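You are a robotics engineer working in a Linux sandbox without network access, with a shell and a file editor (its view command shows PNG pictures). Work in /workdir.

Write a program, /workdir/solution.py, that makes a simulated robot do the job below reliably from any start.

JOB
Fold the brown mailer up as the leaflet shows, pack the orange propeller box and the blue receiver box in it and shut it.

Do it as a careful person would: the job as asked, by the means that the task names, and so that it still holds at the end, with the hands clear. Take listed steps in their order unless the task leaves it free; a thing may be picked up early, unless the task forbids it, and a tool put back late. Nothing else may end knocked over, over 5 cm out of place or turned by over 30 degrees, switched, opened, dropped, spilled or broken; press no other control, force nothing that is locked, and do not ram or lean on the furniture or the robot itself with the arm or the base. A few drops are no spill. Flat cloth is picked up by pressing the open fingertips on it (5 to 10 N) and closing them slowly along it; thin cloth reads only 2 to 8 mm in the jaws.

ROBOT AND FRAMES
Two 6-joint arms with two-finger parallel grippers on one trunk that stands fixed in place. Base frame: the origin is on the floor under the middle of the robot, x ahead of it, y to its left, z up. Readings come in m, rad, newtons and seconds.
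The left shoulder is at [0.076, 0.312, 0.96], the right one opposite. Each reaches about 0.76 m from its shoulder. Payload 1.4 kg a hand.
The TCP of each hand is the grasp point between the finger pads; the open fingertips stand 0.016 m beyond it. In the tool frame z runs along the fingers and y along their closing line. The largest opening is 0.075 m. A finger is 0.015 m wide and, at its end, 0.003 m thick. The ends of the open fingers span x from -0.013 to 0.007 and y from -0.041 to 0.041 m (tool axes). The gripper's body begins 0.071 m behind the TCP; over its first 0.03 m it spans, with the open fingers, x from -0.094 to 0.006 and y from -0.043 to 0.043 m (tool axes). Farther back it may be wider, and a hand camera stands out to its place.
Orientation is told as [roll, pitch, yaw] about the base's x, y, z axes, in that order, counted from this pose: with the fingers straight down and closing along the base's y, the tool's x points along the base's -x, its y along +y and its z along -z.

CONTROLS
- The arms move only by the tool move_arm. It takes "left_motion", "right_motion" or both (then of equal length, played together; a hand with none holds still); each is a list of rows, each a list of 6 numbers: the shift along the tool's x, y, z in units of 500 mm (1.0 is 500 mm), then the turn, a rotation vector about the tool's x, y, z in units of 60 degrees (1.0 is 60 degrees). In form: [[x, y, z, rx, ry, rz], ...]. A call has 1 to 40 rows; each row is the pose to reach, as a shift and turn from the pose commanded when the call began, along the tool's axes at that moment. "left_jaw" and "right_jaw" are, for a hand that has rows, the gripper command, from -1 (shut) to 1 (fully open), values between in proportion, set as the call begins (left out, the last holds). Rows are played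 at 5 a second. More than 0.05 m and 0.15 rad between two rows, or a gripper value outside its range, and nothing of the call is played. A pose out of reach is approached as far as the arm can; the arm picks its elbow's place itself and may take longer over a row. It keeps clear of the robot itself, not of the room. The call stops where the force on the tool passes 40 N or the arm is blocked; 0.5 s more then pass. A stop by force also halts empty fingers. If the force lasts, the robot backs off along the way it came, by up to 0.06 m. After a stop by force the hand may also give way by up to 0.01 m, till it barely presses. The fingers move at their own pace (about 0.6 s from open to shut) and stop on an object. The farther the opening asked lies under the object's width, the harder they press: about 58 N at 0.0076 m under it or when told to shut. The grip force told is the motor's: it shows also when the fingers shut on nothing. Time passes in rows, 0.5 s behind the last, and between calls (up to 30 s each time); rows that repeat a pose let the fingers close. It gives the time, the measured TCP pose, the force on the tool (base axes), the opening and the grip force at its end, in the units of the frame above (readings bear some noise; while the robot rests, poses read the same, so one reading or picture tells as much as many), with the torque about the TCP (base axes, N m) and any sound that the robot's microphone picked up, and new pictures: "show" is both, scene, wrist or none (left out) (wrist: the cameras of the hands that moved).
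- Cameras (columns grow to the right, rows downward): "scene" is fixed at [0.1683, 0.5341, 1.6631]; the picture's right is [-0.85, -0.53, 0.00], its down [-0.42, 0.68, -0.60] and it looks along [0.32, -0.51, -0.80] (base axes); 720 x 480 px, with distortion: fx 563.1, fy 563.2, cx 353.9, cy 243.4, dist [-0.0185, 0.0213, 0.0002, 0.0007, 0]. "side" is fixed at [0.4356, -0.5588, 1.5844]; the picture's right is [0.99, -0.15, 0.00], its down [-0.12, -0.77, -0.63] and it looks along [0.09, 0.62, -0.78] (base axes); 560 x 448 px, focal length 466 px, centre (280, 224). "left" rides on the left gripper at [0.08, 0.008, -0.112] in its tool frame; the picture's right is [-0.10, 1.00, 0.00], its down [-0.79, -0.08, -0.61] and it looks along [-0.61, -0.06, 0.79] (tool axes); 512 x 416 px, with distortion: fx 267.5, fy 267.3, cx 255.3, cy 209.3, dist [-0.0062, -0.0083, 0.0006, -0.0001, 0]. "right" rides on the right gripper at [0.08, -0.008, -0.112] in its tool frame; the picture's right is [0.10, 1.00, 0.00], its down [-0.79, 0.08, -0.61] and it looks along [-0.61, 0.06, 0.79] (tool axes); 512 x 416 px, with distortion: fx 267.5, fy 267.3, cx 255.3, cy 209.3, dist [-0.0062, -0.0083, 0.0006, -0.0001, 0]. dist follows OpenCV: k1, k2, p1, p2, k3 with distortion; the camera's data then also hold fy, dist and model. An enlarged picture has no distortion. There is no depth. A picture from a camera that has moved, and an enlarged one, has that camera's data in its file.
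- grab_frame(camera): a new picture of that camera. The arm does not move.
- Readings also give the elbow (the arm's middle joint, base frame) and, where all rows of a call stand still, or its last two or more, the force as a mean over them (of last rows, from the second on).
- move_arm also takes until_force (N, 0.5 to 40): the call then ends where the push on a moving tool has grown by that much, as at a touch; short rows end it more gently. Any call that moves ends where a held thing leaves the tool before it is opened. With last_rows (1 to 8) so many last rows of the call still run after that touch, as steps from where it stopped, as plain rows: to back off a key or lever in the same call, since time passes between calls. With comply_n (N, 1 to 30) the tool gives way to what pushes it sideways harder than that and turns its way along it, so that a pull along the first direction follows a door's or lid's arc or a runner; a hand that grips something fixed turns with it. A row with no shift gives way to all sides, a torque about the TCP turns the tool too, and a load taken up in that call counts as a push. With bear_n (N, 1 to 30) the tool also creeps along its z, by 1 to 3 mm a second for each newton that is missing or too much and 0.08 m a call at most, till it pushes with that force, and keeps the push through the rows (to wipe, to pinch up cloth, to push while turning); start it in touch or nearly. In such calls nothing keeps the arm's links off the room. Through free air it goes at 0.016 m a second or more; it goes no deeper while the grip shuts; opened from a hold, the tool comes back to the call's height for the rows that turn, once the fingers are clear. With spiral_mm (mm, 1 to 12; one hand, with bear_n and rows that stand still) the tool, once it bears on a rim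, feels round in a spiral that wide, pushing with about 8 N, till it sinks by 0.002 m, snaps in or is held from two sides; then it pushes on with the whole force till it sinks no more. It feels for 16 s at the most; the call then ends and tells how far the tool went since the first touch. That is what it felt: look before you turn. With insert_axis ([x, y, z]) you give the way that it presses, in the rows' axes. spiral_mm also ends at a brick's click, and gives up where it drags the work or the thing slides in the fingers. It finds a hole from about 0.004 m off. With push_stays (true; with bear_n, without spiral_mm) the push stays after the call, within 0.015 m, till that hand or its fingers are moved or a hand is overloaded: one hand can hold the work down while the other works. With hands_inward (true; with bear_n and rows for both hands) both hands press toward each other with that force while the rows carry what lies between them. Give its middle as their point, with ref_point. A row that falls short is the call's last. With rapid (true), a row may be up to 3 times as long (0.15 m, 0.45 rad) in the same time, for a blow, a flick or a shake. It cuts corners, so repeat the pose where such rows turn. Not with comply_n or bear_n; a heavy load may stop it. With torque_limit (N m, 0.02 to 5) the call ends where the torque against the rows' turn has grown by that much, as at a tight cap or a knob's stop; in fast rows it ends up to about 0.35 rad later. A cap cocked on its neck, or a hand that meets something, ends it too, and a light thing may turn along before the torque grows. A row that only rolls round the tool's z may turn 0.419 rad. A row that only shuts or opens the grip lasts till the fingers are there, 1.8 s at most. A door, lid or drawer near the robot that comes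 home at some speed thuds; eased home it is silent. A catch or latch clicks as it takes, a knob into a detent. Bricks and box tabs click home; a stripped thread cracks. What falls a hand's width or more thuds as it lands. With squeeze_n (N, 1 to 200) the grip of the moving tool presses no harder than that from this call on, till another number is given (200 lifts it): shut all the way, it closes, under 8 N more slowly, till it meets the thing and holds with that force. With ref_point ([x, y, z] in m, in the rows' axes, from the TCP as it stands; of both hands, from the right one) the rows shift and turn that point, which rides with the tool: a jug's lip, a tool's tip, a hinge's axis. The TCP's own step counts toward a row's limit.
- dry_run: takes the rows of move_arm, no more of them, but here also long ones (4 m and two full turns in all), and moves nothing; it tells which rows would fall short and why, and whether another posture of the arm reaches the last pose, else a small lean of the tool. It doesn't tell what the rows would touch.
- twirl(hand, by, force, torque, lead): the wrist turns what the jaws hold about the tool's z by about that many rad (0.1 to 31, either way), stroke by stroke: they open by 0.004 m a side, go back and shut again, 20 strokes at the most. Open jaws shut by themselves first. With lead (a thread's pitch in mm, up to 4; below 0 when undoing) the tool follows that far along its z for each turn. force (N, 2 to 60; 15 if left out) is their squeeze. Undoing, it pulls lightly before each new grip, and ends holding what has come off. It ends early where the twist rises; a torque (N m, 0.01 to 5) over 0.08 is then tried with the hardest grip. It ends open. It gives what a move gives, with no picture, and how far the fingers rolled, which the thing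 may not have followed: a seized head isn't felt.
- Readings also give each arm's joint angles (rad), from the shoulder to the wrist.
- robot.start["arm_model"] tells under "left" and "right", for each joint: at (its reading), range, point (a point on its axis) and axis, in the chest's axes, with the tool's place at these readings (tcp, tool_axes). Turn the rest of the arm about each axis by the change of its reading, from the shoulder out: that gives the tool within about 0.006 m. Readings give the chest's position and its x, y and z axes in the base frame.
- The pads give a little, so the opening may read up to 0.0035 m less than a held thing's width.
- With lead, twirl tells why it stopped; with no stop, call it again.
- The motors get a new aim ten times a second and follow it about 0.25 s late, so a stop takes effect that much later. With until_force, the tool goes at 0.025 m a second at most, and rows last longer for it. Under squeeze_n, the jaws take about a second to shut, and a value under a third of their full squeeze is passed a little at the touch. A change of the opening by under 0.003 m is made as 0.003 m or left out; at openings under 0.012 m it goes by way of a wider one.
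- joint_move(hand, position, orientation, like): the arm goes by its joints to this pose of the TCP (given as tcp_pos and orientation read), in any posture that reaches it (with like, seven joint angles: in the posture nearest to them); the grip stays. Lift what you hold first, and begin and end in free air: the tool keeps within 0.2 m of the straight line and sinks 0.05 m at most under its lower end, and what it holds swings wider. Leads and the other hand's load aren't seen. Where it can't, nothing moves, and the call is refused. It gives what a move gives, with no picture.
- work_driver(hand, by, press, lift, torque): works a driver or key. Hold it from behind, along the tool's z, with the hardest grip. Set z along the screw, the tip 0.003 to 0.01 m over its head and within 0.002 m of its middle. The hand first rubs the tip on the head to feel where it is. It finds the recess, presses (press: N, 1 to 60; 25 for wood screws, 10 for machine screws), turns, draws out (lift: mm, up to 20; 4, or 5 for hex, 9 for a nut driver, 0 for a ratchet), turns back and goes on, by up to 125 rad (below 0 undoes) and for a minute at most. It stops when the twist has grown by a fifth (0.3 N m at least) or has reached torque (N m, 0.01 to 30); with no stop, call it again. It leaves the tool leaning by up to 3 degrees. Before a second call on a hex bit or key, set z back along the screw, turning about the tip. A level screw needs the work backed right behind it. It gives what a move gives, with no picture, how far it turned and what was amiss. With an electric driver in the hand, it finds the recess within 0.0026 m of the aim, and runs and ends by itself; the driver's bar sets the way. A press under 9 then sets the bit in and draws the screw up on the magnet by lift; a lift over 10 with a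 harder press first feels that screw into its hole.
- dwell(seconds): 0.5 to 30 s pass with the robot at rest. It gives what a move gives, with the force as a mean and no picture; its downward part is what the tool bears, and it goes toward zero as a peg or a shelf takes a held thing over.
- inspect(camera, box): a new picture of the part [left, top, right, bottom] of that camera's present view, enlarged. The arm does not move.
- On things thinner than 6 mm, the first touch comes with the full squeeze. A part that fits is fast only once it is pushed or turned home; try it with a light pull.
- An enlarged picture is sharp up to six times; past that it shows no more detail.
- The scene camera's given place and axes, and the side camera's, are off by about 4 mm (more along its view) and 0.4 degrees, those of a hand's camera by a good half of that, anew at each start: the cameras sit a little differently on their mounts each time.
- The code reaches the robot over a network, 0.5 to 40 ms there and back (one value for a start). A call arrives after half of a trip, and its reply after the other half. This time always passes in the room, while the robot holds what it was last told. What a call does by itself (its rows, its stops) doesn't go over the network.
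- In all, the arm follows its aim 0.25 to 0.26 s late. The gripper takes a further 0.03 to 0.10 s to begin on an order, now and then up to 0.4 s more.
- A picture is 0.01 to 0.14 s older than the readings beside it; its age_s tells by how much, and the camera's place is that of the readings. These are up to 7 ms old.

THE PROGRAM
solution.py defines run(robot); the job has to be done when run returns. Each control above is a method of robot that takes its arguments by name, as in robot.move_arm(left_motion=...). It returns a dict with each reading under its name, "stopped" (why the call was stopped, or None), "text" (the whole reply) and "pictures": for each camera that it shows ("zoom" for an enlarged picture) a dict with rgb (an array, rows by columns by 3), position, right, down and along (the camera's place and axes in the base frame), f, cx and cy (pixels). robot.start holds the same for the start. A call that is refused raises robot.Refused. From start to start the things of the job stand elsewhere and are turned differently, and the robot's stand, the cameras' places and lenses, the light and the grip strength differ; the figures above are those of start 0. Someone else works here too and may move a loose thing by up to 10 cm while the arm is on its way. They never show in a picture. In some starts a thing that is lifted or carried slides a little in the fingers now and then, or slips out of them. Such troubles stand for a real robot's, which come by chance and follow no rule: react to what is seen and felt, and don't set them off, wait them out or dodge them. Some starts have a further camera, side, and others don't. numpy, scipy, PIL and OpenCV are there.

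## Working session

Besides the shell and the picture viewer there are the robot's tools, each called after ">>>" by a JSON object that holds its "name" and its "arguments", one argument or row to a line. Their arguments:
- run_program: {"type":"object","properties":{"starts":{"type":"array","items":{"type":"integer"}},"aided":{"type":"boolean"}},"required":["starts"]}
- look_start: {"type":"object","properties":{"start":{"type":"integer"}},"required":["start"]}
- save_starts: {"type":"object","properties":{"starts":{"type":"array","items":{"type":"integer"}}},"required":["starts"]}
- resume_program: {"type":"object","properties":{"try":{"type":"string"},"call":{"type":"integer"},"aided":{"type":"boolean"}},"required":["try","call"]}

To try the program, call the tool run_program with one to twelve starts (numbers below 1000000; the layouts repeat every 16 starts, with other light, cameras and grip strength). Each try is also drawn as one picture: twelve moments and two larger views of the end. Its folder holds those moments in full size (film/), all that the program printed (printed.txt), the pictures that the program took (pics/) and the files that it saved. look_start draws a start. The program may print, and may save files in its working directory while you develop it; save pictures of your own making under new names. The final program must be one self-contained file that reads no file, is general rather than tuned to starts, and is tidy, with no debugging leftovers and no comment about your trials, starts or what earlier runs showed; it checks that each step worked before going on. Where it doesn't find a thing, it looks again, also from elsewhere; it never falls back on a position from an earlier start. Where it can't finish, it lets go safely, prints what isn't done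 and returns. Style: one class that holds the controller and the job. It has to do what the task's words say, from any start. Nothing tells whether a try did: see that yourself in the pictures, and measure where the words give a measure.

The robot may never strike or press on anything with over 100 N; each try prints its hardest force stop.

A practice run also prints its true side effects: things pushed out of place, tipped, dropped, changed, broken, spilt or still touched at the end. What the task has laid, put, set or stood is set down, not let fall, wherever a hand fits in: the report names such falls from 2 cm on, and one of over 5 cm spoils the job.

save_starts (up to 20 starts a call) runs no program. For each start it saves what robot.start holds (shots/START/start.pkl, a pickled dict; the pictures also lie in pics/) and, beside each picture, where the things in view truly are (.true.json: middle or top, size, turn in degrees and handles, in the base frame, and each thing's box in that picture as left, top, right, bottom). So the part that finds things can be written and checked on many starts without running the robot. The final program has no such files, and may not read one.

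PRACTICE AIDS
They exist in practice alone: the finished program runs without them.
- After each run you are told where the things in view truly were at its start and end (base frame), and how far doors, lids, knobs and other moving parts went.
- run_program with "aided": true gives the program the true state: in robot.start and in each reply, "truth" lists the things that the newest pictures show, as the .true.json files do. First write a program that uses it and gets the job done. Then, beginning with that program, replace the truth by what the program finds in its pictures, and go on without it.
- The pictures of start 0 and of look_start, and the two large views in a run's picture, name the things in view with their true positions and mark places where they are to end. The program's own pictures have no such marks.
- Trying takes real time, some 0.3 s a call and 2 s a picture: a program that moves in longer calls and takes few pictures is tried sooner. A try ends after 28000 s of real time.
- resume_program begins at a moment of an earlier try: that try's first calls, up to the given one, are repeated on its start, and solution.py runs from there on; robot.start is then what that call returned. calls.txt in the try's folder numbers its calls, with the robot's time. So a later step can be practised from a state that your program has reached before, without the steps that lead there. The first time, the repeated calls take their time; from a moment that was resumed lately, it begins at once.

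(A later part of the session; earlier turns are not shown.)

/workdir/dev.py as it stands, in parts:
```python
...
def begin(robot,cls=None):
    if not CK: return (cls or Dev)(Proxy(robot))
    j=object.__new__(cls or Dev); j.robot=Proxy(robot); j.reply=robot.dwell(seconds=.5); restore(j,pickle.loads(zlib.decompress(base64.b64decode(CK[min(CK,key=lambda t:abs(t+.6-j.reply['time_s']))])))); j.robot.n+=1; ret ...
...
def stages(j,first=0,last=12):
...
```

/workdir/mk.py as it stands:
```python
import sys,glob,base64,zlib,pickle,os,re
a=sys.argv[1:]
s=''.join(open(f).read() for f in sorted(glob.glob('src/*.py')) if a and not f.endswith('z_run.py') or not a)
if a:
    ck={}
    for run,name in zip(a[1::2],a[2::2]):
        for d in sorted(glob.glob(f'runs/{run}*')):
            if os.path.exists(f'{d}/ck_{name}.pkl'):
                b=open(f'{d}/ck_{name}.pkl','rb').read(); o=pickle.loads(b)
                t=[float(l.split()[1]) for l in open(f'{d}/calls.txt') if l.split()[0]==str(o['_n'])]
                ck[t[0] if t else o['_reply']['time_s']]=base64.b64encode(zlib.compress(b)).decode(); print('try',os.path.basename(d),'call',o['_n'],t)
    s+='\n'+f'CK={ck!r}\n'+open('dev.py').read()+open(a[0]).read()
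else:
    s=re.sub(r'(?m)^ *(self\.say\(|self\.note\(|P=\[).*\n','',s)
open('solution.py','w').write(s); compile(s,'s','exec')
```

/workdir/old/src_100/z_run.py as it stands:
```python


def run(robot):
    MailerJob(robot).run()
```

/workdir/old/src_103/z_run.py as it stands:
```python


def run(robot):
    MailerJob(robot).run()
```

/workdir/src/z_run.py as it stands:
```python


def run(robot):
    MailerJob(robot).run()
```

>>> {"name": "resume_program", "arguments": {
  "try": "104_start157",
  "call": 558,
  "aided": true
}}

```text
start 157: the program ran to its end; ended at 1432 s after 224 calls; force stops 1, the hardest at 40 N; side effects: none; picture: runs/106_start157/film.png
truly, at the start (base frame, m): brown mailer middle [0.464, -0.135, 0.741], turned -177.0 degrees; orange propeller box middle [0.356, 0.14, 0.748], turned -14.0 degrees; brown mailer inside top [0.464, -0.139, 0.742], turned -177.0 degrees; blue receiver box middle [0.31, -0.366, 0.748], turned 97.0 degrees; brown mailer right back ear middle [0.362, -0.217, 0.741], turned to 0.0 degrees (shut 90.0, open 0.0); brown mailer right lid wing middle [0.373, -0.298, 0.741], turned to 0.0 degrees (shut 90.0, open 0.0); brown mailer right wall top middle [0.319, -0.142, 0.741], turned to -0.0 degrees (shut 90.0, open 0.0); brown mailer right inner wall middle [0.289, -0.143, 0.741], turned to -0.0 degrees (shut 90.0, open 0.0); brown mailer right outer wall middle [0.349, -0.14, 0.741], turned to -0.0 degrees (shut 90.0, open 0.0); brown mailer right front ear middle [0.355, -0.062, 0.741], turned to -0.0 degrees (shut 90.0, open 0.0); brown mailer back wall middle [0.468, -0.214, 0.741], turned to -0.0 degrees (shut 90.0, open 0.0); brown mailer lid middle [0.471, -0.292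, 0.741], turned to -0.0 degrees (shut 90.0, open 0.0); brown mailer front wall middle [0.46, -0.056, 0.741], turned to 0.0 degrees (shut 90.0, open 0.0); brown mailer tuck flap middle [0.475, -0.368, 0.741], turned to -0.0 degrees (shut 90.0, open 0.0); brown mailer left back ear middle [0.573, -0.207, 0.741], turned to 0.0 degrees (shut 90.0, open 0.0); brown mailer left lid wing middle [0.57, -0.289, 0.741], turned to 0.0 degrees (shut 90.0, open 0.0)
truly, at the end (base frame, m): brown mailer middle [0.421, -0.074, 0.741], turned -92.0 degrees; orange propeller box middle [0.449, -0.077, 0.75], turned -91.0 degrees; brown mailer inside top [0.425, -0.074, 0.742], turned -92.0 degrees; blue receiver box middle [0.406, -0.082, 0.75], turned 88.0 degrees; scrap tray middle [0.419, 0.345, 0.755], turned -90.0 degrees; brown mailer right wall top middle [0.418, -0.157, 0.798], turned to 89.2 degrees (shut 90.0, open 0.0); brown mailer right front ear middle [0.389, -0.156, 0.768], turned to 89.4 degrees (shut 90.0, open 0.0); brown mailer right outer wall middle [0.418, -0.16, 0.77], turned to 89.5 degrees (shut 90.0, open 0.0); brown mailer right lid wing middle [0.418, -0.151, 0.775], turned to 89.0 degrees (shut 90.0, open 0.0); brown mailer right inner wall middle [0.418, -0.154, 0.77], turned to 90.1 degrees (shut 90.0, open 0.0); gold thumb nut middle [0.409, 0.546, 0.768], turned -90.0 degrees; quadcopter motor middle [0.284, -0.57, 0.754], turned 30.0 degrees; yellow flight battery middle [0.359, -0.565, 0.75], turned -78.0 degrees; orange propeller middle [0.439, -0.565, 0.768], turned -95.0 degrees; brown mailer front wall middle [0.37, -0.072, 0.769], turned to 89.4 degrees (shut 90.0, open 0.0); brown mailer tuck flap middle [0.372, -0.072, 0.768], turned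 to 88.2 degrees (shut 90.0, open 0.0)
truly, parts that move: brown mailer right back ear turns from 90 (shut) to 0 (open) degrees: 0 at the start, -23 to 137.6 on the way, 89.5 at the end; brown mailer right lid wing turns from 90 (shut) to 0 (open) degrees: 0 at the start, 0 to 147.9 on the way, 89 at the end; brown mailer right wall top turns from 90 (shut) to 0 (open) degrees: -0 at the start, -1.2 to 103.8 on the way, 89.2 at the end; brown mailer right inner wall turns from 90 (shut) to 0 (open) degrees: -0 at the start, -0.7 to 108.7 on the way, 90.1 at the end; brown mailer right outer wall turns from 90 (shut) to 0 (open) degrees: -0 at the start, -0.2 to 90.8 on the way, 89.5 at the end; brown mailer right front ear turns from 90 (shut) to 0 (open) degrees: -0 at the start, -16.6 to 148.3 on the way, 89.4 at the end; brown mailer back wall turns from 90 (shut) to 0 (open) degrees: -0 at the start, -0.2 to 150.3 on the way, 91.1 at the end; brown mailer lid turns from 90 (shut) to 0 (open) degrees: -0 at the start, -61.7 to 91.3 on the way, 91.3 at the end
OK
```

```bash
cd /workdir && cut -c1-170 runs/106_start157/log.txt | head -70; ls runs/106_start157/pics | head -40 | tr '\n' ' '
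```

```text
631 look eic 0.37 [-4.5 -0. ] 0 
637 look eic 0.37 [-4.5 -0. ] 0 
{'blue': ('6,-26,2', 180), 'orange': ('3,31,2', 0)}
641 look eic 0.36 [-4.4  0.4] -1 
647 look eic 0.37 [-4.3  0.3] 0 
647 blue top 135 (np.float64(-6.0), np.float64(6.0))
652 regripped blue l 13,-20,8 e 0,0,1 F 1,1,0 w 64 | 90 | 4,0,0,0 box 6,-5,-4 tilt 0
654 drawn blue l 6,0,8 e 0,0,1 F 0,-2,0 w 64 | 90 | 3,3,0,0 box 7,-6,-5 tilt 0
660 look eic 0.44 [-5. -1.] 0 
660 blue top 291 (np.float64(8.0), np.float64(8.0))
CK clear_front 660 t 1122.6
{'blue': ('8,-12,2', 180), 'orange': ('3,31,2', 0)}
665 pinched l -18,40,193 e 0,0,0 F -1,0,0 w 1 | 0,8 | 6,-1,0,1
667 stood l -18,41,188 e 0,0,1 F 0,0,2 w 1 | -4,32 | 6,-1,0,1
677 borne l -17,49,184 e 1,8,10 F -2,0,6 w 1 | -11,42 | 6,-1,0,0
680 look ici 0.43 [-3.5 -0.3] 0 
685 wing off | 88,-12,43 | 4,0,0,0
691 look eic 0.36 [-3.8 -0.2] 0 {'tuck': 5}
697 look eic 0.36 [-3.8 -0.3] 0 {'tuck': 6}
702 pinched r 19,66,189 e 1,1,0 F 0,-1,0 w 1 | -11,26 | 4,4,0,0
704 stood r 18,43,188 e 0,2,2 F 0,1,2 w 1 | -3,31 | 3,4,0,0
714 borne r 17,52,184 e -1,11,10 F 2,0,4 w 1 | -9,41 | 3,4,0,0
716 look ec 0.40 [-4.6 -1. ] 0 
721 wing off | 90,-10,42 | 4,1,0,0
727 look eic 0.37 [-3.8 -0.3] -1 {'tuck': 6}
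733 look eic 0.37 [-3.8 -0.3] -1 {'tuck': 6}
CK fold_wings 733 t 1249.7
{'blue': ('8,-13,2', 180), 'orange': ('3,29,2', 0)}
738 pinched r 19,65,190 e 1,-1,1 F 0,0,0 w 1 | -11,26 | 4,3,0,0
740 stood r 18,43,188 e 0,2,1 F 0,1,2 w 1 | -3,32 | 3,3,0,0
750 borne r 17,52,184 e -1,11,10 F 0,0,5 w 1 | -10,41 | 2,3,0,0
752 look ec 0.44 [-4.9 -0.3] 0 {'tuck': 5}
754 bent r 17,61,161 e -1,2,5 F 1,-1,3 w 1 | -12,93 | 2,3,0,8
762 look eic 0.39 [-4.5 -0.1] 0 {'tuck': 6}
CK fold_tuck 762 t 1311.6
{'blue': ('9,-15,2', 180), 'orange': ('3,28,2', 1)}
785 look ic 0.43 [-4.4  0.4] 0 
788 bow r 1,-2,117 e 1,-5,2 F 1,-2,1 w 60 | 30,91 | 4,1,0,0
790 look ec 0.36 [-7.4 -0.4] 0 {'tuck': 6}
790 along 37
795 wedged r 4,-1,114 e 1,-5,3 F 0,0,2 w 41 | 33,106 | 7,0,0,0
799 look ec 0.44 [-5.9 -0.4] 0 
802 swung r 2,-11,99 e 1,-4,0 F -1,0,1 w 37 | 48,119 | 6,0,0,0
804 look ec 0.47 [-5.7 -0.9] 0 
806 swung r 2,-18,73 e 1,-2,-1 F 1,-1,1 w 37 | 69,115 | 5,6,0,0
808 look ec 0.44 [-5.6 -1.1] 0 
810 73 r 1,-25,71 e 1,1,1 F -1,0,0 w 43 | 70,104 | 6,4,0,0
812 78 r -1,-30,72 e -1,4,4 F -1,1,1 w 53 | 71,103 | 6,4,0,0
814 84 r -2,-35,69 e -2,6,3 F 1,-1,1 w 61 | 76,100 | 6,3,0,0
816 88 r -1,-36,66 e -1,5,2 F -1,0,2 w 61 | 81,98 | 6,3,0,0
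827 flush r -1,-36,55 e -1,5,5 F 0,-2,9 w 61 | 91,88 | 6,3,0,0
829 laid r 1,-41,94 e 1,0,-1 F 1,1,0 w 61 | 91,88 | 6,3,0,0
833 look eic 0.44 [-5.3 -0.5] 0 
841 pressed r -1,-31,55 e -1,0,4 F 0,-1,8 w 0 | 91,88 | 5,1,0,0
844 off r 1,-31,90 e 1,0,-1 F 0,-1,-2 w 0 | 91,88 | 5,1,0,0
848 look eic 0.42 [-5.5 -0.5] 0 
CK shut 848 t 1425.2
{'front': 89, 'back': 91, 'lid': 91, 'tuck': 88, 'Lfront ear': 89, 'Lback ear': 90, 'Louter': 90, 'Ltop': 86, 'Linner': 93, 'Lwing': 90, 'Rfront ear': 89, 'Rback ear': 90
612_zoom.json 612_zoom.png 616_left.json 616_left.png 617_right.json 617_right.png 618_zoom.json 618_zoom.png 619_left.json 619_left.png 620_right.json 620_right.png 621_zoom.json 621_zoom.png 622_left.json 622_left.png 623_right.json 623_right.png 624_zoom.json 624_zoom.png 626_left.json 626_left.png 627_right.json 627_right.png 628_zoom.json 628_zoom.png 629_left.json 629_left.png 630_right.json 630_right.png 631_zoom.json 631_zoom.png 632_left.json 632_left.png 633_right.json 633_right.png 634_zoom.json 634_zoom.png 639_zoom.json 639_zoom.png 
```

```bash
cd /workdir && cat > x2.py <<'EOF'
def run(robot):
    j=begin(robot); j.VERB=1; j.QUIET=1
    stages(j,7,9)
EOF
python mk.py x2.py 105_start139 roll_sides
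```

```text
try 105_start139 call 608 [1048.8]
```

>>> {"name": "resume_program", "arguments": {
  "try": "105_start139",
  "call": 608,
  "aided": true
}}

```text
start 139: the program ran to its end; ended at 1228 s after 110 calls; force stops 0; side effects: none; picture: runs/107_start139/film.png
truly, at the start (base frame, m): brown mailer middle [0.299, -0.056, 0.741], turned -106.0 degrees; orange propeller box middle [0.447, 0.141, 0.748], turned 97.0 degrees; brown mailer inside top [0.303, -0.057, 0.742], turned -106.0 degrees; blue receiver box middle [0.309, -0.406, 0.748], turned 24.0 degrees; scrap tray middle [0.369, 0.395, 0.755], turned -90.0 degrees; arm middle [0.306, 0.605, 0.763], turned -140.0 degrees; gold thumb nut middle [0.359, 0.596, 0.768], turned -90.0 degrees; brown mailer right back ear middle [0.346, -0.179, 0.741], turned to 0.0 degrees (shut 90.0, open 0.0); brown mailer right inner wall middle [0.252, -0.225, 0.741], turned to -0.0 degrees (shut 90.0, open 0.0); brown mailer right wall top middle [0.26, -0.196, 0.741], turned to -0.0 degrees (shut 90.0, open 0.0); brown mailer right outer wall middle [0.269, -0.166, 0.741], turned to -0.0 degrees (shut 90.0, open 0.0); arm middle [0.412, 0.605, 0.763], turned -40.0 degrees; brown mailer right lid wing middle [0.426, -0.194, 0.741], turned to 0.0 degrees (shut 90.0, open 0.0); top deck middle [0.359, 0.65, 0.766], turned -90.0 degrees; brown mailer right front ear middle [0.196, -0.137, 0.741], turned to -0.0 degrees (shut 90.0, open 0.0); carbon bottom plate middle [0.359, 0.65, 0.754], turned -90.0 degrees
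truly, at the end (base frame, m): brown mailer middle [0.413, -0.036, 0.741], turned -91.0 degrees; orange propeller box middle [0.444, -0.038, 0.75], turned 89.0 degrees; brown mailer inside top [0.417, -0.036, 0.742], turned -91.0 degrees; blue receiver box middle [0.402, -0.034, 0.75], turned 89.0 degrees; brown mailer right wall top middle [0.412, -0.119, 0.798], turned to 90.3 degrees (shut 90.0, open 0.0); brown mailer left wall top middle [0.414, 0.048, 0.798], turned to 88.4 degrees (shut 90.0, open 0.0); brown mailer right front ear middle [0.384, -0.119, 0.768], turned to 89.4 degrees (shut 90.0, open 0.0); brown mailer left front ear middle [0.385, 0.048, 0.768], turned to 89.4 degrees (shut 90.0, open 0.0); brown mailer right outer wall middle [0.412, -0.122, 0.77], turned to 89.5 degrees (shut 90.0, open 0.0); brown mailer right lid wing middle [0.482, -0.135, 0.846], turned to 0.2 degrees (shut 90.0, open 0.0); brown mailer left lid wing middle [0.484, 0.062, 0.846], turned to 0.4 degrees (shut 90.0, open 0.0); brown mailer left outer wall middle [0.414, 0.051, 0.77], turned to 89.5 degrees (shut 90.0, open 0.0); brown mailer right inner wall middle [0.413, -0.116, 0.77], turned to 89.0 degrees (shut 90.0, open 0.0); brown mailer left inner wall middle [0.414, 0.045, 0.77], turned to 90.8 degrees (shut 90.0, open 0.0); brown mailer right back ear middle [0.442, -0.119, 0.768], turned to 89.4 degrees (shut 90.0, open 0.0); brown mailer left back ear middle [0.443, 0.048, 0.768], turned to 89.4 degrees (shut 90.0, open 0.0)
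truly, parts that move: brown mailer right back ear turns from 90 (shut) to 0 (open) degrees: 0 at the start, -21.3 to 145.9 on the way, 89.4 at the end; brown mailer right inner wall turns from 90 (shut) to 0 (open) degrees: -0 at the start, -0.2 to 102.2 on the way, 89 at the end; brown mailer right wall top turns from 90 (shut) to 0 (open) degrees: -0 at the start, -0 to 103.5 on the way, 90.3 at the end; brown mailer right outer wall turns from 90 (shut) to 0 (open) degrees: -0 at the start, -0.3 to 92 on the way, 89.5 at the end; brown mailer right lid wing turns from 90 (shut) to 0 (open) degrees: 0 at the start, 0 to 0.4 on the way, 0.2 at the end; brown mailer right front ear turns from 90 (shut) to 0 (open) degrees: -0 at the start, -23.5 to 147.8 on the way, 89.4 at the end; brown mailer left inner wall turns from 90 (shut) to 0 (open) degrees: -0 at the start, -0.2 to 104.2 on the way, 90.8 at the end; brown mailer left wall top turns from 90 (shut) to 0 (open) degrees: -0 at the start, -0.5 to 95.6 on the way, 88.4 at the end
OK
```

```bash
cd /workdir && cut -c1-170 runs/107_start139/log.txt | head -70
```

```text
620 box orange 74.52 0.42 [1.7 0.8] 0
623 box orange 88.64 0.26 [1.4 4.1] 1
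645 box orange 55.96 0.36 [1.8 0.6] -1
661 box orange 73.09 0.42 [0.6 0.4] -1
664 box orange 126.80 0.29 [-0.1  3. ] 0
667 gripped l -264,33,6 e 0,0,0 F 0,0,1 w 36
669 over l 0,6,80 e 0,0,0 F -1,-1,-1 w 36
671 down l 0,6,8 e 0,0,1 F 0,-1,1 w 36
677 spread orange l 0,-14,8 e 0,-1,0 F 0,0,0 w 36 | 90 | 1,-1,0,0 box -3,42,-1 tilt 0
679 pushed orange l 1,-8,9 e 1,-1,1 F -2,-3,0 w 36 | 90 | 0,2,-1,0 box -2,41,-1 tilt 0
695 box blue 73.63 0.50 [ 2.2 -1.2] 0
698 box blue 102.27 0.39 [-1.1 -4.3] 0
701 gripped r 380,-99,4 e -1,0,-2 F 0,0,1 w 64
703 over r 0,-20,79 e 0,0,-1 F 0,0,-1 w 64
706 down r 0,-3,6 e 0,-1,-1 F 1,-2,0 w 64
CK pack 713 t 1224.9
{'blue': ('-2,-11,2', 180), 'orange': ('1,31,2', 180)}
718 blue top 432 (np.float64(8.0), np.float64(-2.0))
CK clear_front 718 t 1228.2
{'blue': ('-2,-11,2', 180), 'orange': ('1,31,2', 180)}
{'front': 90, 'back': 89, 'lid': -20, 'tuck': 5, 'Lfront ear': 89, 'Lback ear': 89, 'Louter': 90, 'Ltop': 88, 'Linner': 91, 'Rfront ear': 89, 'Rback ear': 89, 'Router': 9
```

```bash
cd /workdir && python mk.py && python lint.py && awk 'length>132' solution.py | wc -l && cp solution.py final_108.py && cp -r src old/src_108 && grep -n -E 'self\.(say|note)|P=\[' solution.py | wc -l
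```

```text
unused def __init__
0
0
```

>>> {"name": "run_program", "arguments": {
  "starts": [144,145,146,147,148,150,151,152,159,165,169,171]
}}

```text
start 144: the program ran to its end; ended at 1457 s after 789 calls; force stops 1, the hardest at 40 N; side effects: none; picture: runs/108_start144/film.png
truly, at the start (base frame, m): brown mailer middle [0.483, 0.06, 0.741], turned -116.0 degrees; orange propeller box middle [0.571, 0.349, 0.748], turned -163.0 degrees; brown mailer inside top [0.487, 0.058, 0.742], turned -116.0 degrees; blue receiver box middle [0.527, -0.27, 0.748], turned 140.0 degrees; brown mailer right inner wall middle [0.406, -0.098, 0.741], turned to -0.0 degrees (shut 90.0, open 0.0); brown mailer right wall top middle [0.419, -0.071, 0.741], turned to -0.0 degrees (shut 90.0, open 0.0); brown mailer right front ear middle [0.367, -0.001, 0.741], turned to -0.0 degrees (shut 90.0, open 0.0); brown mailer right outer wall middle [0.433, -0.043, 0.741], turned to -0.0 degrees (shut 90.0, open 0.0); brown mailer right back ear middle [0.507, -0.069, 0.741], turned to 0.0 degrees (shut 90.0, open 0.0); arm middle [0.506, 0.705, 0.763], turned -140.0 degrees; brown mailer front wall middle [0.412, 0.095, 0.741], turned to 0.0 degrees (shut 90.0, open 0.0); brown mailer right lid wing middle [0.583, -0.099, 0.741], turned to 0.0 degrees (shut 90.0, open 0.0); scrap tray middle [0.569, 0.495, 0.755], turned -90.0 degrees; gold thumb nut middle [0.559, 0.696, 0.768], turned -90.0 degrees; brown mailer back wall middle [0.555, 0.025, 0.741], turned to -0.0 degrees (shut 90.0, open 0.0); arm middle [0.506, 0.795, 0.763], turned 140.0 degrees
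truly, at the end (base frame, m): orange propeller box middle [0.43, -0.029, 0.75], turned 86.0 degrees; blue receiver box middle [0.388, -0.021, 0.75], turned 86.0 degrees; quadcopter motor middle [0.434, -0.42, 0.754], turned 30.0 degrees; quadcopter motor middle [0.434, -0.485, 0.754], turned -50.0 degrees; brown mailer right wall top middle [0.394, -0.108, 0.798], turned to 88.5 degrees (shut 90.0, open 0.0); brown mailer right outer wall middle [0.393, -0.111, 0.77], turned to 89.5 degrees (shut 90.0, open 0.0); yellow flight battery middle [0.509, -0.415, 0.75], turned -78.0 degrees; brown mailer right inner wall middle [0.394, -0.105, 0.77], turned to 90.8 degrees (shut 90.0, open 0.0); brown mailer right lid wing middle [0.394, -0.102, 0.775], turned to 89.6 degrees (shut 90.0, open 0.0); brown mailer left wall top middle [0.405, 0.059, 0.798], turned to 86.7 degrees (shut 90.0, open 0.0); brown mailer left front ear middle [0.376, 0.061, 0.768], turned to 89.4 degrees (shut 90.0, open 0.0); brown mailer left outer wall middle [0.405, 0.061, 0.77], turned to 89.5 degrees (shut 90.0, open 0.0); brown mailer left inner wall middle [0.405, 0.056, 0.771], turned to 92.6 degrees (shut 90.0, open 0.0); brown mailer left lid wing middle [0.404, 0.053, 0.775], turned to 89.2 degrees (shut 90.0, open 0.0); orange propeller middle [0.589, -0.415, 0.768], turned -95.0 degrees; brown mailer lid middle [0.399, -0.025, 0.796], turned to 91.2 degrees (shut 90.0, open 0.0)
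truly, parts that move: brown mailer right inner wall turns from 90 (shut) to 0 (open) degrees: -0 at the start, -0.1 to 104.6 on the way, 90.8 at the end; brown mailer right wall top turns from 90 (shut) to 0 (open) degrees: -0 at the start, -2 to 103.7 on the way, 88.5 at the end; brown mailer right front ear turns from 90 (shut) to 0 (open) degrees: -0 at the start, -14.6 to 153.5 on the way, 89.4 at the end; brown mailer right outer wall turns from 90 (shut) to 0 (open) degrees: -0 at the start, -0.5 to 92.8 on the way, 89.5 at the end; brown mailer right back ear turns from 90 (shut) to 0 (open) degrees: 0 at the start, -21.3 to 143.5 on the way, 89.4 at the end; brown mailer front wall turns from 90 (shut) to 0 (open) degrees: 0 at the start, 0 to 145.1 on the way, 89.2 at the end; brown mailer right lid wing turns from 90 (shut) to 0 (open) degrees: 0 at the start, 0 to 151 on the way, 89.6 at the end; brown mailer back wall turns from 90 (shut) to 0 (open) degrees: -0 at the start, -0.4 to 149.8 on the way, 91.2 at the end

start 145: the program ran to its end; ended at 1253 s after 674 calls; force stops 0; side effects: none; picture: runs/108_start145/film.png
truly, at the start (base frame, m): brown mailer middle [0.324, -0.042, 0.741], turned -89.0 degrees; orange propeller box middle [0.477, 0.256, 0.748], turned -166.0 degrees; brown mailer inside top [0.328, -0.042, 0.742], turned -89.0 degrees; blue receiver box middle [0.359, -0.35, 0.748], turned -15.0 degrees; brown mailer right outer wall middle [0.327, -0.157, 0.741], turned to -0.0 degrees (shut 90.0, open 0.0); brown mailer right front ear middle [0.249, -0.149, 0.741], turned to -0.0 degrees (shut 90.0, open 0.0); brown mailer right wall top middle [0.327, -0.187, 0.741], turned to -0.0 degrees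 (shut 90.0, open 0.0); brown mailer right inner wall middle [0.328, -0.217, 0.741], turned to -0.0 degrees (shut 90.0, open 0.0); brown mailer right back ear middle [0.404, -0.146, 0.741], turned to 0.0 degrees (shut 90.0, open 0.0); brown mailer front wall middle [0.245, -0.044, 0.741], turned to 0.0 degrees (shut 90.0, open 0.0); brown mailer back wall middle [0.404, -0.04, 0.741], turned to -0.0 degrees (shut 90.0, open 0.0); brown mailer left front ear middle [0.244, 0.062, 0.741], turned to -0.0 degrees (shut 90.0, open 0.0); brown mailer left outer wall middle [0.321, 0.072, 0.741], turned to -0.0 degrees (shut 90.0, open 0.0); brown mailer left wall top middle [0.321, 0.103, 0.741], turned to -0.0 degrees (shut 90.0, open 0.0); brown mailer left inner wall middle [0.32, 0.133, 0.741], turned to -0.0 degrees (shut 90.0, open 0.0); brown mailer right lid wing middle [0.485, -0.137, 0.741], turned to 0.0 degrees (shut 90.0, open 0.0)
truly, at the end (base frame, m): brown mailer middle [0.411, -0.029, 0.741], turned -91.0 degrees; blue receiver box middle [0.396, -0.026, 0.75], turned -91.0 degrees; quadcopter motor middle [0.284, -0.47, 0.754], turned 30.0 degrees; yellow flight battery middle [0.359, -0.465, 0.75], turned -78.0 degrees; scrap tray middle [0.419, 0.445, 0.755], turned -90.0 degrees; orange propeller middle [0.439, -0.465, 0.768], turned -95.0 degrees; quadcopter motor middle [0.284, -0.535, 0.754], turned -50.0 degrees; brown mailer right wall top middle [0.409, -0.113, 0.798], turned to 88.1 degrees (shut 90.0, open 0.0); brown mailer right front ear middle [0.38, -0.112, 0.768], turned to 89.4 degrees (shut 90.0, open 0.0); blue propeller middle [0.494, -0.465, 0.768], turned -92.0 degrees; brown mailer right outer wall middle [0.409, -0.115, 0.77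], turned to 89.5 degrees (shut 90.0, open 0.0); brown mailer right inner wall middle [0.409, -0.11, 0.77], turned to 91.1 degrees (shut 90.0, open 0.0); brown mailer right lid wing middle [0.409, -0.105, 0.775], turned to 94.1 degrees (shut 90.0, open 0.0); long peg board middle [0.494, -0.465, 0.755], turned -90.0 degrees; white aerial middle [0.549, -0.465, 0.79], turned -90.0 degrees; brown mailer left wall top middle [0.413, 0.055, 0.798], turned to 91.9 degrees (shut 90.0, open 0.0)
truly, parts that move: brown mailer right outer wall turns from 90 (shut) to 0 (open) degrees: -0 at the start, -0.3 to 92.4 on the way, 89.5 at the end; brown mailer right front ear turns from 90 (shut) to 0 (open) degrees: -0 at the start, -21.2 to 148.6 on the way, 89.4 at the end; brown mailer right wall top turns from 90 (shut) to 0 (open) degrees: -0 at the start, -1.4 to 103.5 on the way, 88.1 at the end; brown mailer right inner wall turns from 90 (shut) to 0 (open) degrees: -0 at the start, -0.1 to 106.1 on the way, 91.1 at the end; brown mailer right back ear turns from 90 (shut) to 0 (open) degrees: 0 at the start, -22.8 to 147.3 on the way, 89.4 at the end; brown mailer front wall turns from 90 (shut) to 0 (open) degrees: 0 at the start, 0 to 146.8 on the way, 89.3 at the end; brown mailer back wall turns from 90 (shut) to 0 (open) degrees: -0 at the start, -0.8 to 150.3 on the way, 91.1 at the end; brown mailer left front ear turns from 90 (shut) to 0 (open) degrees: -0 at the start, -21.2 to 148 on the way, 89.4 at the end

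start 146: the program ran to its end; ended at 1303 s after 697 calls; force stops 0; side effects: none; picture: runs/108_start146/film.png
truly, at the start (base frame, m): brown mailer middle [0.392, -0.06, 0.741], turned -84.0 degrees; orange propeller box middle [0.579, 0.179, 0.748], turned 143.0 degrees; brown mailer inside top [0.396, -0.06, 0.742], turned -84.0 degrees; blue receiver box middle [0.53, -0.328, 0.748], turned -76.0 degrees; quadcopter motor middle [0.334, -0.57, 0.754], turned 30.0 degrees; quadcopter motor middle [0.334, -0.635, 0.754], turned -50.0 degrees; yellow flight battery middle [0.409, -0.565, 0.75], turned -78.0 degrees; arm middle [0.406, 0.555, 0.763], turned -140.0 degrees; orange propeller middle [0.489, -0.565, 0.768], turned -95.0 degrees; gold thumb nut middle [0.459, 0.546, 0.768], turned -90.0 degrees; scrap tray middle [0.469, 0.345, 0.755], turned -90.0 degrees; blue propeller middle [0.544, -0.565, 0.768], turned -92.0 degrees; top deck middle [0.459, 0.6, 0.766], turned -90.0 degrees; long peg board middle [0.544, -0.565, 0.755], turned -90.0 degrees; carbon bottom plate middle [0.459, 0.6, 0.754], turned -90.0 degrees; arm middle [0.406, 0.645, 0.763], turned 140.0 degrees
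truly, at the end (base frame, m): brown mailer middle [0.407, -0.069, 0.741], turned -93.0 degrees; orange propeller box middle [0.438, -0.069, 0.75], turned 87.0 degrees; brown mailer inside top [0.411, -0.069, 0.742], turned -93.0 degrees; blue receiver box middle [0.396, -0.063, 0.75], turned -93.0 degrees; brown mailer right wall top middle [0.402, -0.152, 0.798], turned to 89.5 degrees (shut 90.0, open 0.0); scrap tray middle [0.469, 0.345, 0.755], turned -90.0 degrees; brown mailer right outer wall middle [0.402, -0.155, 0.77], turned to 89.5 degrees (shut 90.0, open 0.0); brown mailer right inner wall middle [0.402, -0.149, 0.77], turned to 89.8 degrees (shut 90.0, open 0.0); brown mailer right lid wing middle [0.402, -0.146, 0.775], turned to 91.6 degrees (shut 90.0, open 0.0); arm middle [0.406, 0.555, 0.763], turned -140.0 degrees; quadcopter motor middle [0.334, -0.57, 0.754], turned 30.0 degrees; brown mailer lid middle [0.407, -0.069, 0.796], turned to 91.3 degrees (shut 90.0, open 0.0); gold thumb nut middle [0.459, 0.546, 0.768], turned -90.0 degrees; brown mailer front wall middle [0.356, -0.066, 0.769], turned to 89.4 degrees (shut 90.0, open 0.0); brown mailer tuck flap middle [0.358, -0.066, 0.768], turned to 88.2 degrees (shut 90.0, open 0.0); yellow flight battery middle [0.409, -0.565, 0.75], turned -78.0 degrees
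truly, parts that move: brown mailer right inner wall turns from 90 (shut) to 0 (open) degrees: -0 at the start, -0 to 106.9 on the way, 89.8 at the end; brown mailer right front ear turns from 90 (shut) to 0 (open) degrees: -0 at the start, -11.6 to 149.1 on the way, 89.4 at the end; brown mailer right wall top turns from 90 (shut) to 0 (open) degrees: -0 at the start, -1.1 to 103.4 on the way, 89.5 at the end; brown mailer right outer wall turns from 90 (shut) to 0 (open) degrees: -0 at the start, -0.2 to 92.6 on the way, 89.5 at the end; brown mailer left inner wall turns from 90 (shut) to 0 (open) degrees: -0 at the start, -0 to 107.9 on the way, 92.2 at the end; brown mailer right back ear turns from 90 (shut) to 0 (open) degrees: 0 at the start, -18.2 to 148.3 on the way, 89.4 at the end; brown mailer left wall top turns from 90 (shut) to 0 (open) degrees: -0 at the start, -1.6 to 91.6 on the way, 87 at the end; brown mailer left back ear turns from 90 (shut) to 0 (open) degrees: 0 at the start, -18.2 to 140.8 on the way, 89.5 at the end

start 147: the program ran to its end; ended at 1324 s after 700 calls; force stops 0; side effects: none; picture: runs/108_start147/film.png
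truly, at the start (base frame, m): brown mailer middle [0.299, 0.006, 0.741], turned -110.0 degrees; orange propeller box middle [0.519, 0.227, 0.748], turned 118.0 degrees; brown mailer inside top [0.302, 0.005, 0.742], turned -110.0 degrees; blue receiver box middle [0.32, -0.282, 0.748], turned 29.0 degrees; scrap tray middle [0.369, 0.495, 0.755], turned -90.0 degrees; brown mailer right back ear middle [0.336, -0.12, 0.741], turned to 0.0 degrees (shut 90.0, open 0.0); brown mailer right outer wall middle [0.26, -0.102, 0.741], turned to -0.0 degrees (shut 90.0, open 0.0); brown mailer right wall top middle [0.25, -0.131, 0.741], turned to -0.0 degrees (shut 90.0, open 0.0); brown mailer right inner wall middle [0.24, -0.159, 0.741], turned to -0.0 degrees (shut 90.0, open 0.0); brown mailer right lid wing middle [0.415, -0.14, 0.741], turned to 0.0 degrees (shut 90.0, open 0.0); brown mailer back wall middle [0.374, -0.021, 0.741], turned to -0.0 degrees (shut 90.0, open 0.0); brown mailer right front ear middle [0.19, -0.067, 0.741], turned to -0.0 degrees (shut 90.0, open 0.0); gold thumb nut middle [0.359, 0.696, 0.768], turned -90.0 degrees; arm middle [0.306, 0.705, 0.763], turned -140.0 degrees; brown mailer lid middle [0.447, -0.047, 0.741], turned to -0.0 degrees (shut 90.0, open 0.0); brown mailer front wall middle [0.224, 0.033, 0.741], turned to 0.0 degrees (shut 90.0, open 0.0)
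truly, at the end (base frame, m): brown mailer middle [0.398, -0.022, 0.741], turned -92.0 degrees; orange propeller box middle [0.429, -0.023, 0.75], turned 88.0 degrees; brown mailer inside top [0.402, -0.022, 0.742], turned -92.0 degrees; blue receiver box middle [0.387, -0.02, 0.75], turned 88.0 degrees; yellow flight battery middle [0.309, -0.415, 0.75], turned -78.0 degrees; orange propeller middle [0.389, -0.415, 0.768], turned -95.0 degrees; quadcopter motor middle [0.234, -0.42, 0.754], turned 30.0 degrees; blue propeller middle [0.444, -0.415, 0.768], turned -92.0 degrees; quadcopter motor middle [0.234, -0.485, 0.754], turned -50.0 degrees; long peg board middle [0.444, -0.415, 0.755], turned -90.0 degrees; scrap tray middle [0.369, 0.495, 0.755], turned -90.0 degrees; white aerial middle [0.499, -0.415, 0.79], turned -90.0 degrees; brown mailer right wall top middle [0.395, -0.106, 0.798], turned to 86.3 degrees (shut 90.0, open 0.0); brown mailer right front ear middle [0.366, -0.105, 0.768], turned to 89.4 degrees (shut 90.0, open 0.0); brown mailer right outer wall middle [0.395, -0.108, 0.77], turned to 89.5 degrees (shut 90.0, open 0.0); brown mailer right inner wall middle [0.395, -0.103, 0.771], turned to 93.0 degrees (shut 90.0, open 0.0)
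truly, parts that move: brown mailer right back ear turns from 90 (shut) to 0 (open) degrees: 0 at the start, -18.7 to 145.7 on the way, 89.4 at the end; brown mailer right outer wall turns from 90 (shut) to 0 (open) degrees: -0 at the start, -0.2 to 92.5 on the way, 89.5 at the end; brown mailer right wall top turns from 90 (shut) to 0 (open) degrees: -0 at the start, -0.3 to 88.7 on the way, 86.3 at the end; brown mailer right inner wall turns from 90 (shut) to 0 (open) degrees: -0 at the start, -0 to 109.1 on the way, 93 at the end; brown mailer right lid wing turns from 90 (shut) to 0 (open) degrees: 0 at the start, 0 to 155.3 on the way, 92.2 at the end; brown mailer back wall turns from 90 (shut) to 0 (open) degrees: -0 at the start, -0.2 to 148.8 on the way, 91 at the end; brown mailer right front ear turns from 90 (shut) to 0 (open) degrees: -0 at the start, -23.7 to 149.4 on the way, 89.4 at the end; brown mailer lid turns from 90 (shut) to 0 (open) degrees: -0 at the start, -59.5 to 91.4 on the way, 91.4 at the end

start 148: the program ran to its end; ended at 1367 s after 726 calls; force stops 0; side effects: none; picture: runs/108_start148/film.png
truly, at the start (base frame, m): brown mailer middle [0.464, -0.021, 0.741], turned -173.0 degrees; orange propeller box middle [0.525, 0.203, 0.748], turned 83.0 degrees; brown mailer inside top [0.465, -0.025, 0.742], turned -173.0 degrees; blue receiver box middle [0.522, -0.341, 0.748], turned 143.0 degrees; arm middle [0.406, 0.605, 0.763], turned -140.0 degrees; gold thumb nut middle [0.459, 0.596, 0.768], turned -90.0 degrees; top deck middle [0.459, 0.65, 0.766], turned -90.0 degrees; scrap tray middle [0.469, 0.395, 0.755], turned -90.0 degrees; quadcopter motor middle [0.334, -0.52, 0.754], turned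 30.0 degrees; carbon bottom plate middle [0.459, 0.65, 0.754], turned -90.0 degrees; arm middle [0.512, 0.605, 0.763], turned -40.0 degrees; arm middle [0.406, 0.695, 0.763], turned 140.0 degrees; quadcopter motor middle [0.334, -0.585, 0.754], turned -50.0 degrees; gold thumb nut middle [0.459, 0.704, 0.768], turned -90.0 degrees; yellow flight battery middle [0.409, -0.515, 0.75], turned -78.0 degrees; orange propeller middle [0.489, -0.515, 0.768], turned -95.0 degrees
truly, at the end (base frame, m): brown mailer middle [0.408, -0.035, 0.741], turned -94.0 degrees; orange propeller box middle [0.438, -0.039, 0.75], turned -94.0 degrees; brown mailer inside top [0.412, -0.036, 0.742], turned -94.0 degrees; blue receiver box middle [0.396, -0.033, 0.75], turned -94.0 degrees; scrap tray middle [0.469, 0.395, 0.755], turned -90.0 degrees; quadcopter motor middle [0.334, -0.52, 0.754], turned 30.0 degrees; brown mailer right wall top middle [0.402, -0.119, 0.798], turned to 88.0 degrees (shut 90.0, open 0.0); brown mailer right front ear middle [0.373, -0.117, 0.768], turned to 89.4 degrees (shut 90.0, open 0.0); yellow flight battery middle [0.409, -0.515, 0.75], turned -78.0 degrees; brown mailer right outer wall middle [0.402, -0.121, 0.77], turned to 89.5 degrees (shut 90.0, open 0.0); brown mailer right inner wall middle [0.402, -0.116, 0.77], turned to 91.2 degrees (shut 90.0, open 0.0); brown mailer right lid wing middle [0.402, -0.112, 0.775], turned to 92.6 degrees (shut 90.0, open 0.0); orange propeller middle [0.489, -0.515, 0.768], turned -95.0 degrees; quadcopter motor middle [0.334, -0.585, 0.754], turned -50.0 degrees; arm middle [0.406, 0.605, 0.763], turned -140.0 degrees; brown mailer left wall top middle [0.413, 0.048, 0.798], turned to 94.7 degrees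 (shut 90.0, open 0.0)
truly, parts that move: brown mailer right lid wing turns from 90 (shut) to 0 (open) degrees: 0 at the start, 0 to 155.9 on the way, 92.6 at the end; brown mailer tuck flap turns from 90 (shut) to 0 (open) degrees: -0 at the start, -0 to 119 on the way, 88.3 at the end; brown mailer right back ear turns from 90 (shut) to 0 (open) degrees: 0 at the start, -18.7 to 145.6 on the way, 89.4 at the end; brown mailer lid turns from 90 (shut) to 0 (open) degrees: -0 at the start, -59.1 to 91.2 on the way, 91.2 at the end; brown mailer right inner wall turns from 90 (shut) to 0 (open) degrees: -0 at the start, -0 to 106.6 on the way, 91.2 at the end; brown mailer front wall turns from 90 (shut) to 0 (open) degrees: 0 at the start, 0 to 146 on the way, 89.3 at the end; brown mailer left front ear turns from 90 (shut) to 0 (open) degrees: -0 at the start, -18.9 to 145.9 on the way, 89.4 at the end; brown mailer left outer wall turns from 90 (shut) to 0 (open) degrees: -0 at the start, -0.2 to 92.8 on the way, 89.6 at the end

start 150: the program ran to its end; ended at 1373 s after 736 calls; force stops 0; side effects: none; picture: runs/108_start150/film.png
truly, at the start (base frame, m): brown mailer middle [0.424, -0.001, 0.741], turned -61.0 degrees; orange propeller box middle [0.375, 0.277, 0.748], turned 63.0 degrees; brown mailer inside top [0.427, 0.001, 0.742], turned -61.0 degrees; blue receiver box middle [0.571, -0.3, 0.748], turned -44.0 degrees; brown mailer left wall top middle [0.353, 0.126, 0.741], turned to -0.0 degrees (shut 90.0, open 0.0); brown mailer left outer wall middle [0.368, 0.099, 0.741], turned to -0.0 degrees (shut 90.0, open 0.0); brown mailer left inner wall middle [0.339, 0.152, 0.741], turned to -0.0 degrees (shut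 90.0, open 0.0); brown mailer left front ear middle [0.305, 0.053, 0.741], turned to -0.0 degrees (shut 90.0, open 0.0); brown mailer left back ear middle [0.44, 0.129, 0.741], turned to 0.0 degrees (shut 90.0, open 0.0); quadcopter motor middle [0.284, -0.47, 0.754], turned 30.0 degrees; brown mailer front wall middle [0.355, -0.039, 0.741], turned to 0.0 degrees (shut 90.0, open 0.0); quadcopter motor middle [0.284, -0.535, 0.754], turned -50.0 degrees; yellow flight battery middle [0.359, -0.465, 0.75], turned -78.0 degrees; brown mailer back wall middle [0.493, 0.038, 0.741], turned to -0.0 degrees (shut 90.0, open 0.0); brown mailer left lid wing middle [0.515, 0.163, 0.741], turned to 0.0 degrees (shut 90.0, open 0.0); orange propeller middle [0.439, -0.465, 0.768], turned -95.0 degrees
truly, at the end (base frame, m): brown mailer middle [0.404, -0.027, 0.741], turned -93.0 degrees; orange propeller box middle [0.435, -0.029, 0.75], turned -93.0 degrees; brown mailer inside top [0.408, -0.027, 0.742], turned -93.0 degrees; blue receiver box middle [0.392, -0.024, 0.75], turned -93.0 degrees; quadcopter motor middle [0.284, -0.47, 0.754], turned 30.0 degrees; yellow flight battery middle [0.359, -0.465, 0.75], turned -78.0 degrees; scrap tray middle [0.419, 0.445, 0.755], turned -90.0 degrees; orange propeller middle [0.439, -0.465, 0.768], turned -95.0 degrees; quadcopter motor middle [0.284, -0.535, 0.754], turned -50.0 degrees; brown mailer right wall top middle [0.4, -0.11, 0.798], turned to 88.7 degrees (shut 90.0, open 0.0); blue propeller middle [0.494, -0.465, 0.768], turned -92.0 degrees; brown mailer right outer wall middle [0.4, -0.112, 0.77], turned to 89.5 degrees (shut 90.0, open 0.0); brown mailer right inner wall middle [0.4, -0.107, 0.77], turned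 to 90.6 degrees (shut 90.0, open 0.0); brown mailer right lid wing middle [0.4, -0.103, 0.775], turned to 92.1 degrees (shut 90.0, open 0.0); long peg board middle [0.494, -0.465, 0.755], turned -90.0 degrees; white aerial middle [0.549, -0.465, 0.79], turned -90.0 degrees
truly, parts that move: brown mailer left wall top turns from 90 (shut) to 0 (open) degrees: -0 at the start, -0.2 to 99.6 on the way, 91.8 at the end; brown mailer left outer wall turns from 90 (shut) to 0 (open) degrees: -0 at the start, -0.2 to 93.1 on the way, 89.5 at the end; brown mailer left inner wall turns from 90 (shut) to 0 (open) degrees: -0 at the start, -0.1 to 107.9 on the way, 87.5 at the end; brown mailer left front ear turns from 90 (shut) to 0 (open) degrees: -0 at the start, -17.5 to 144.9 on the way, 89.4 at the end; brown mailer left back ear turns from 90 (shut) to 0 (open) degrees: 0 at the start, -19.5 to 147.2 on the way, 90.1 at the end; brown mailer front wall turns from 90 (shut) to 0 (open) degrees: 0 at the start, 0 to 145.6 on the way, 89.3 at the end; brown mailer back wall turns from 90 (shut) to 0 (open) degrees: -0 at the start, -0.9 to 149.1 on the way, 91.1 at the end; brown mailer left lid wing turns from 90 (shut) to 0 (open) degrees: 0 at the start, -1 to 158.5 on the way, 94.2 at the end

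start 151: the program ran to its end; ended at 1362 s after 739 calls; force stops 0; side effects: none; picture: runs/108_start151/film.png
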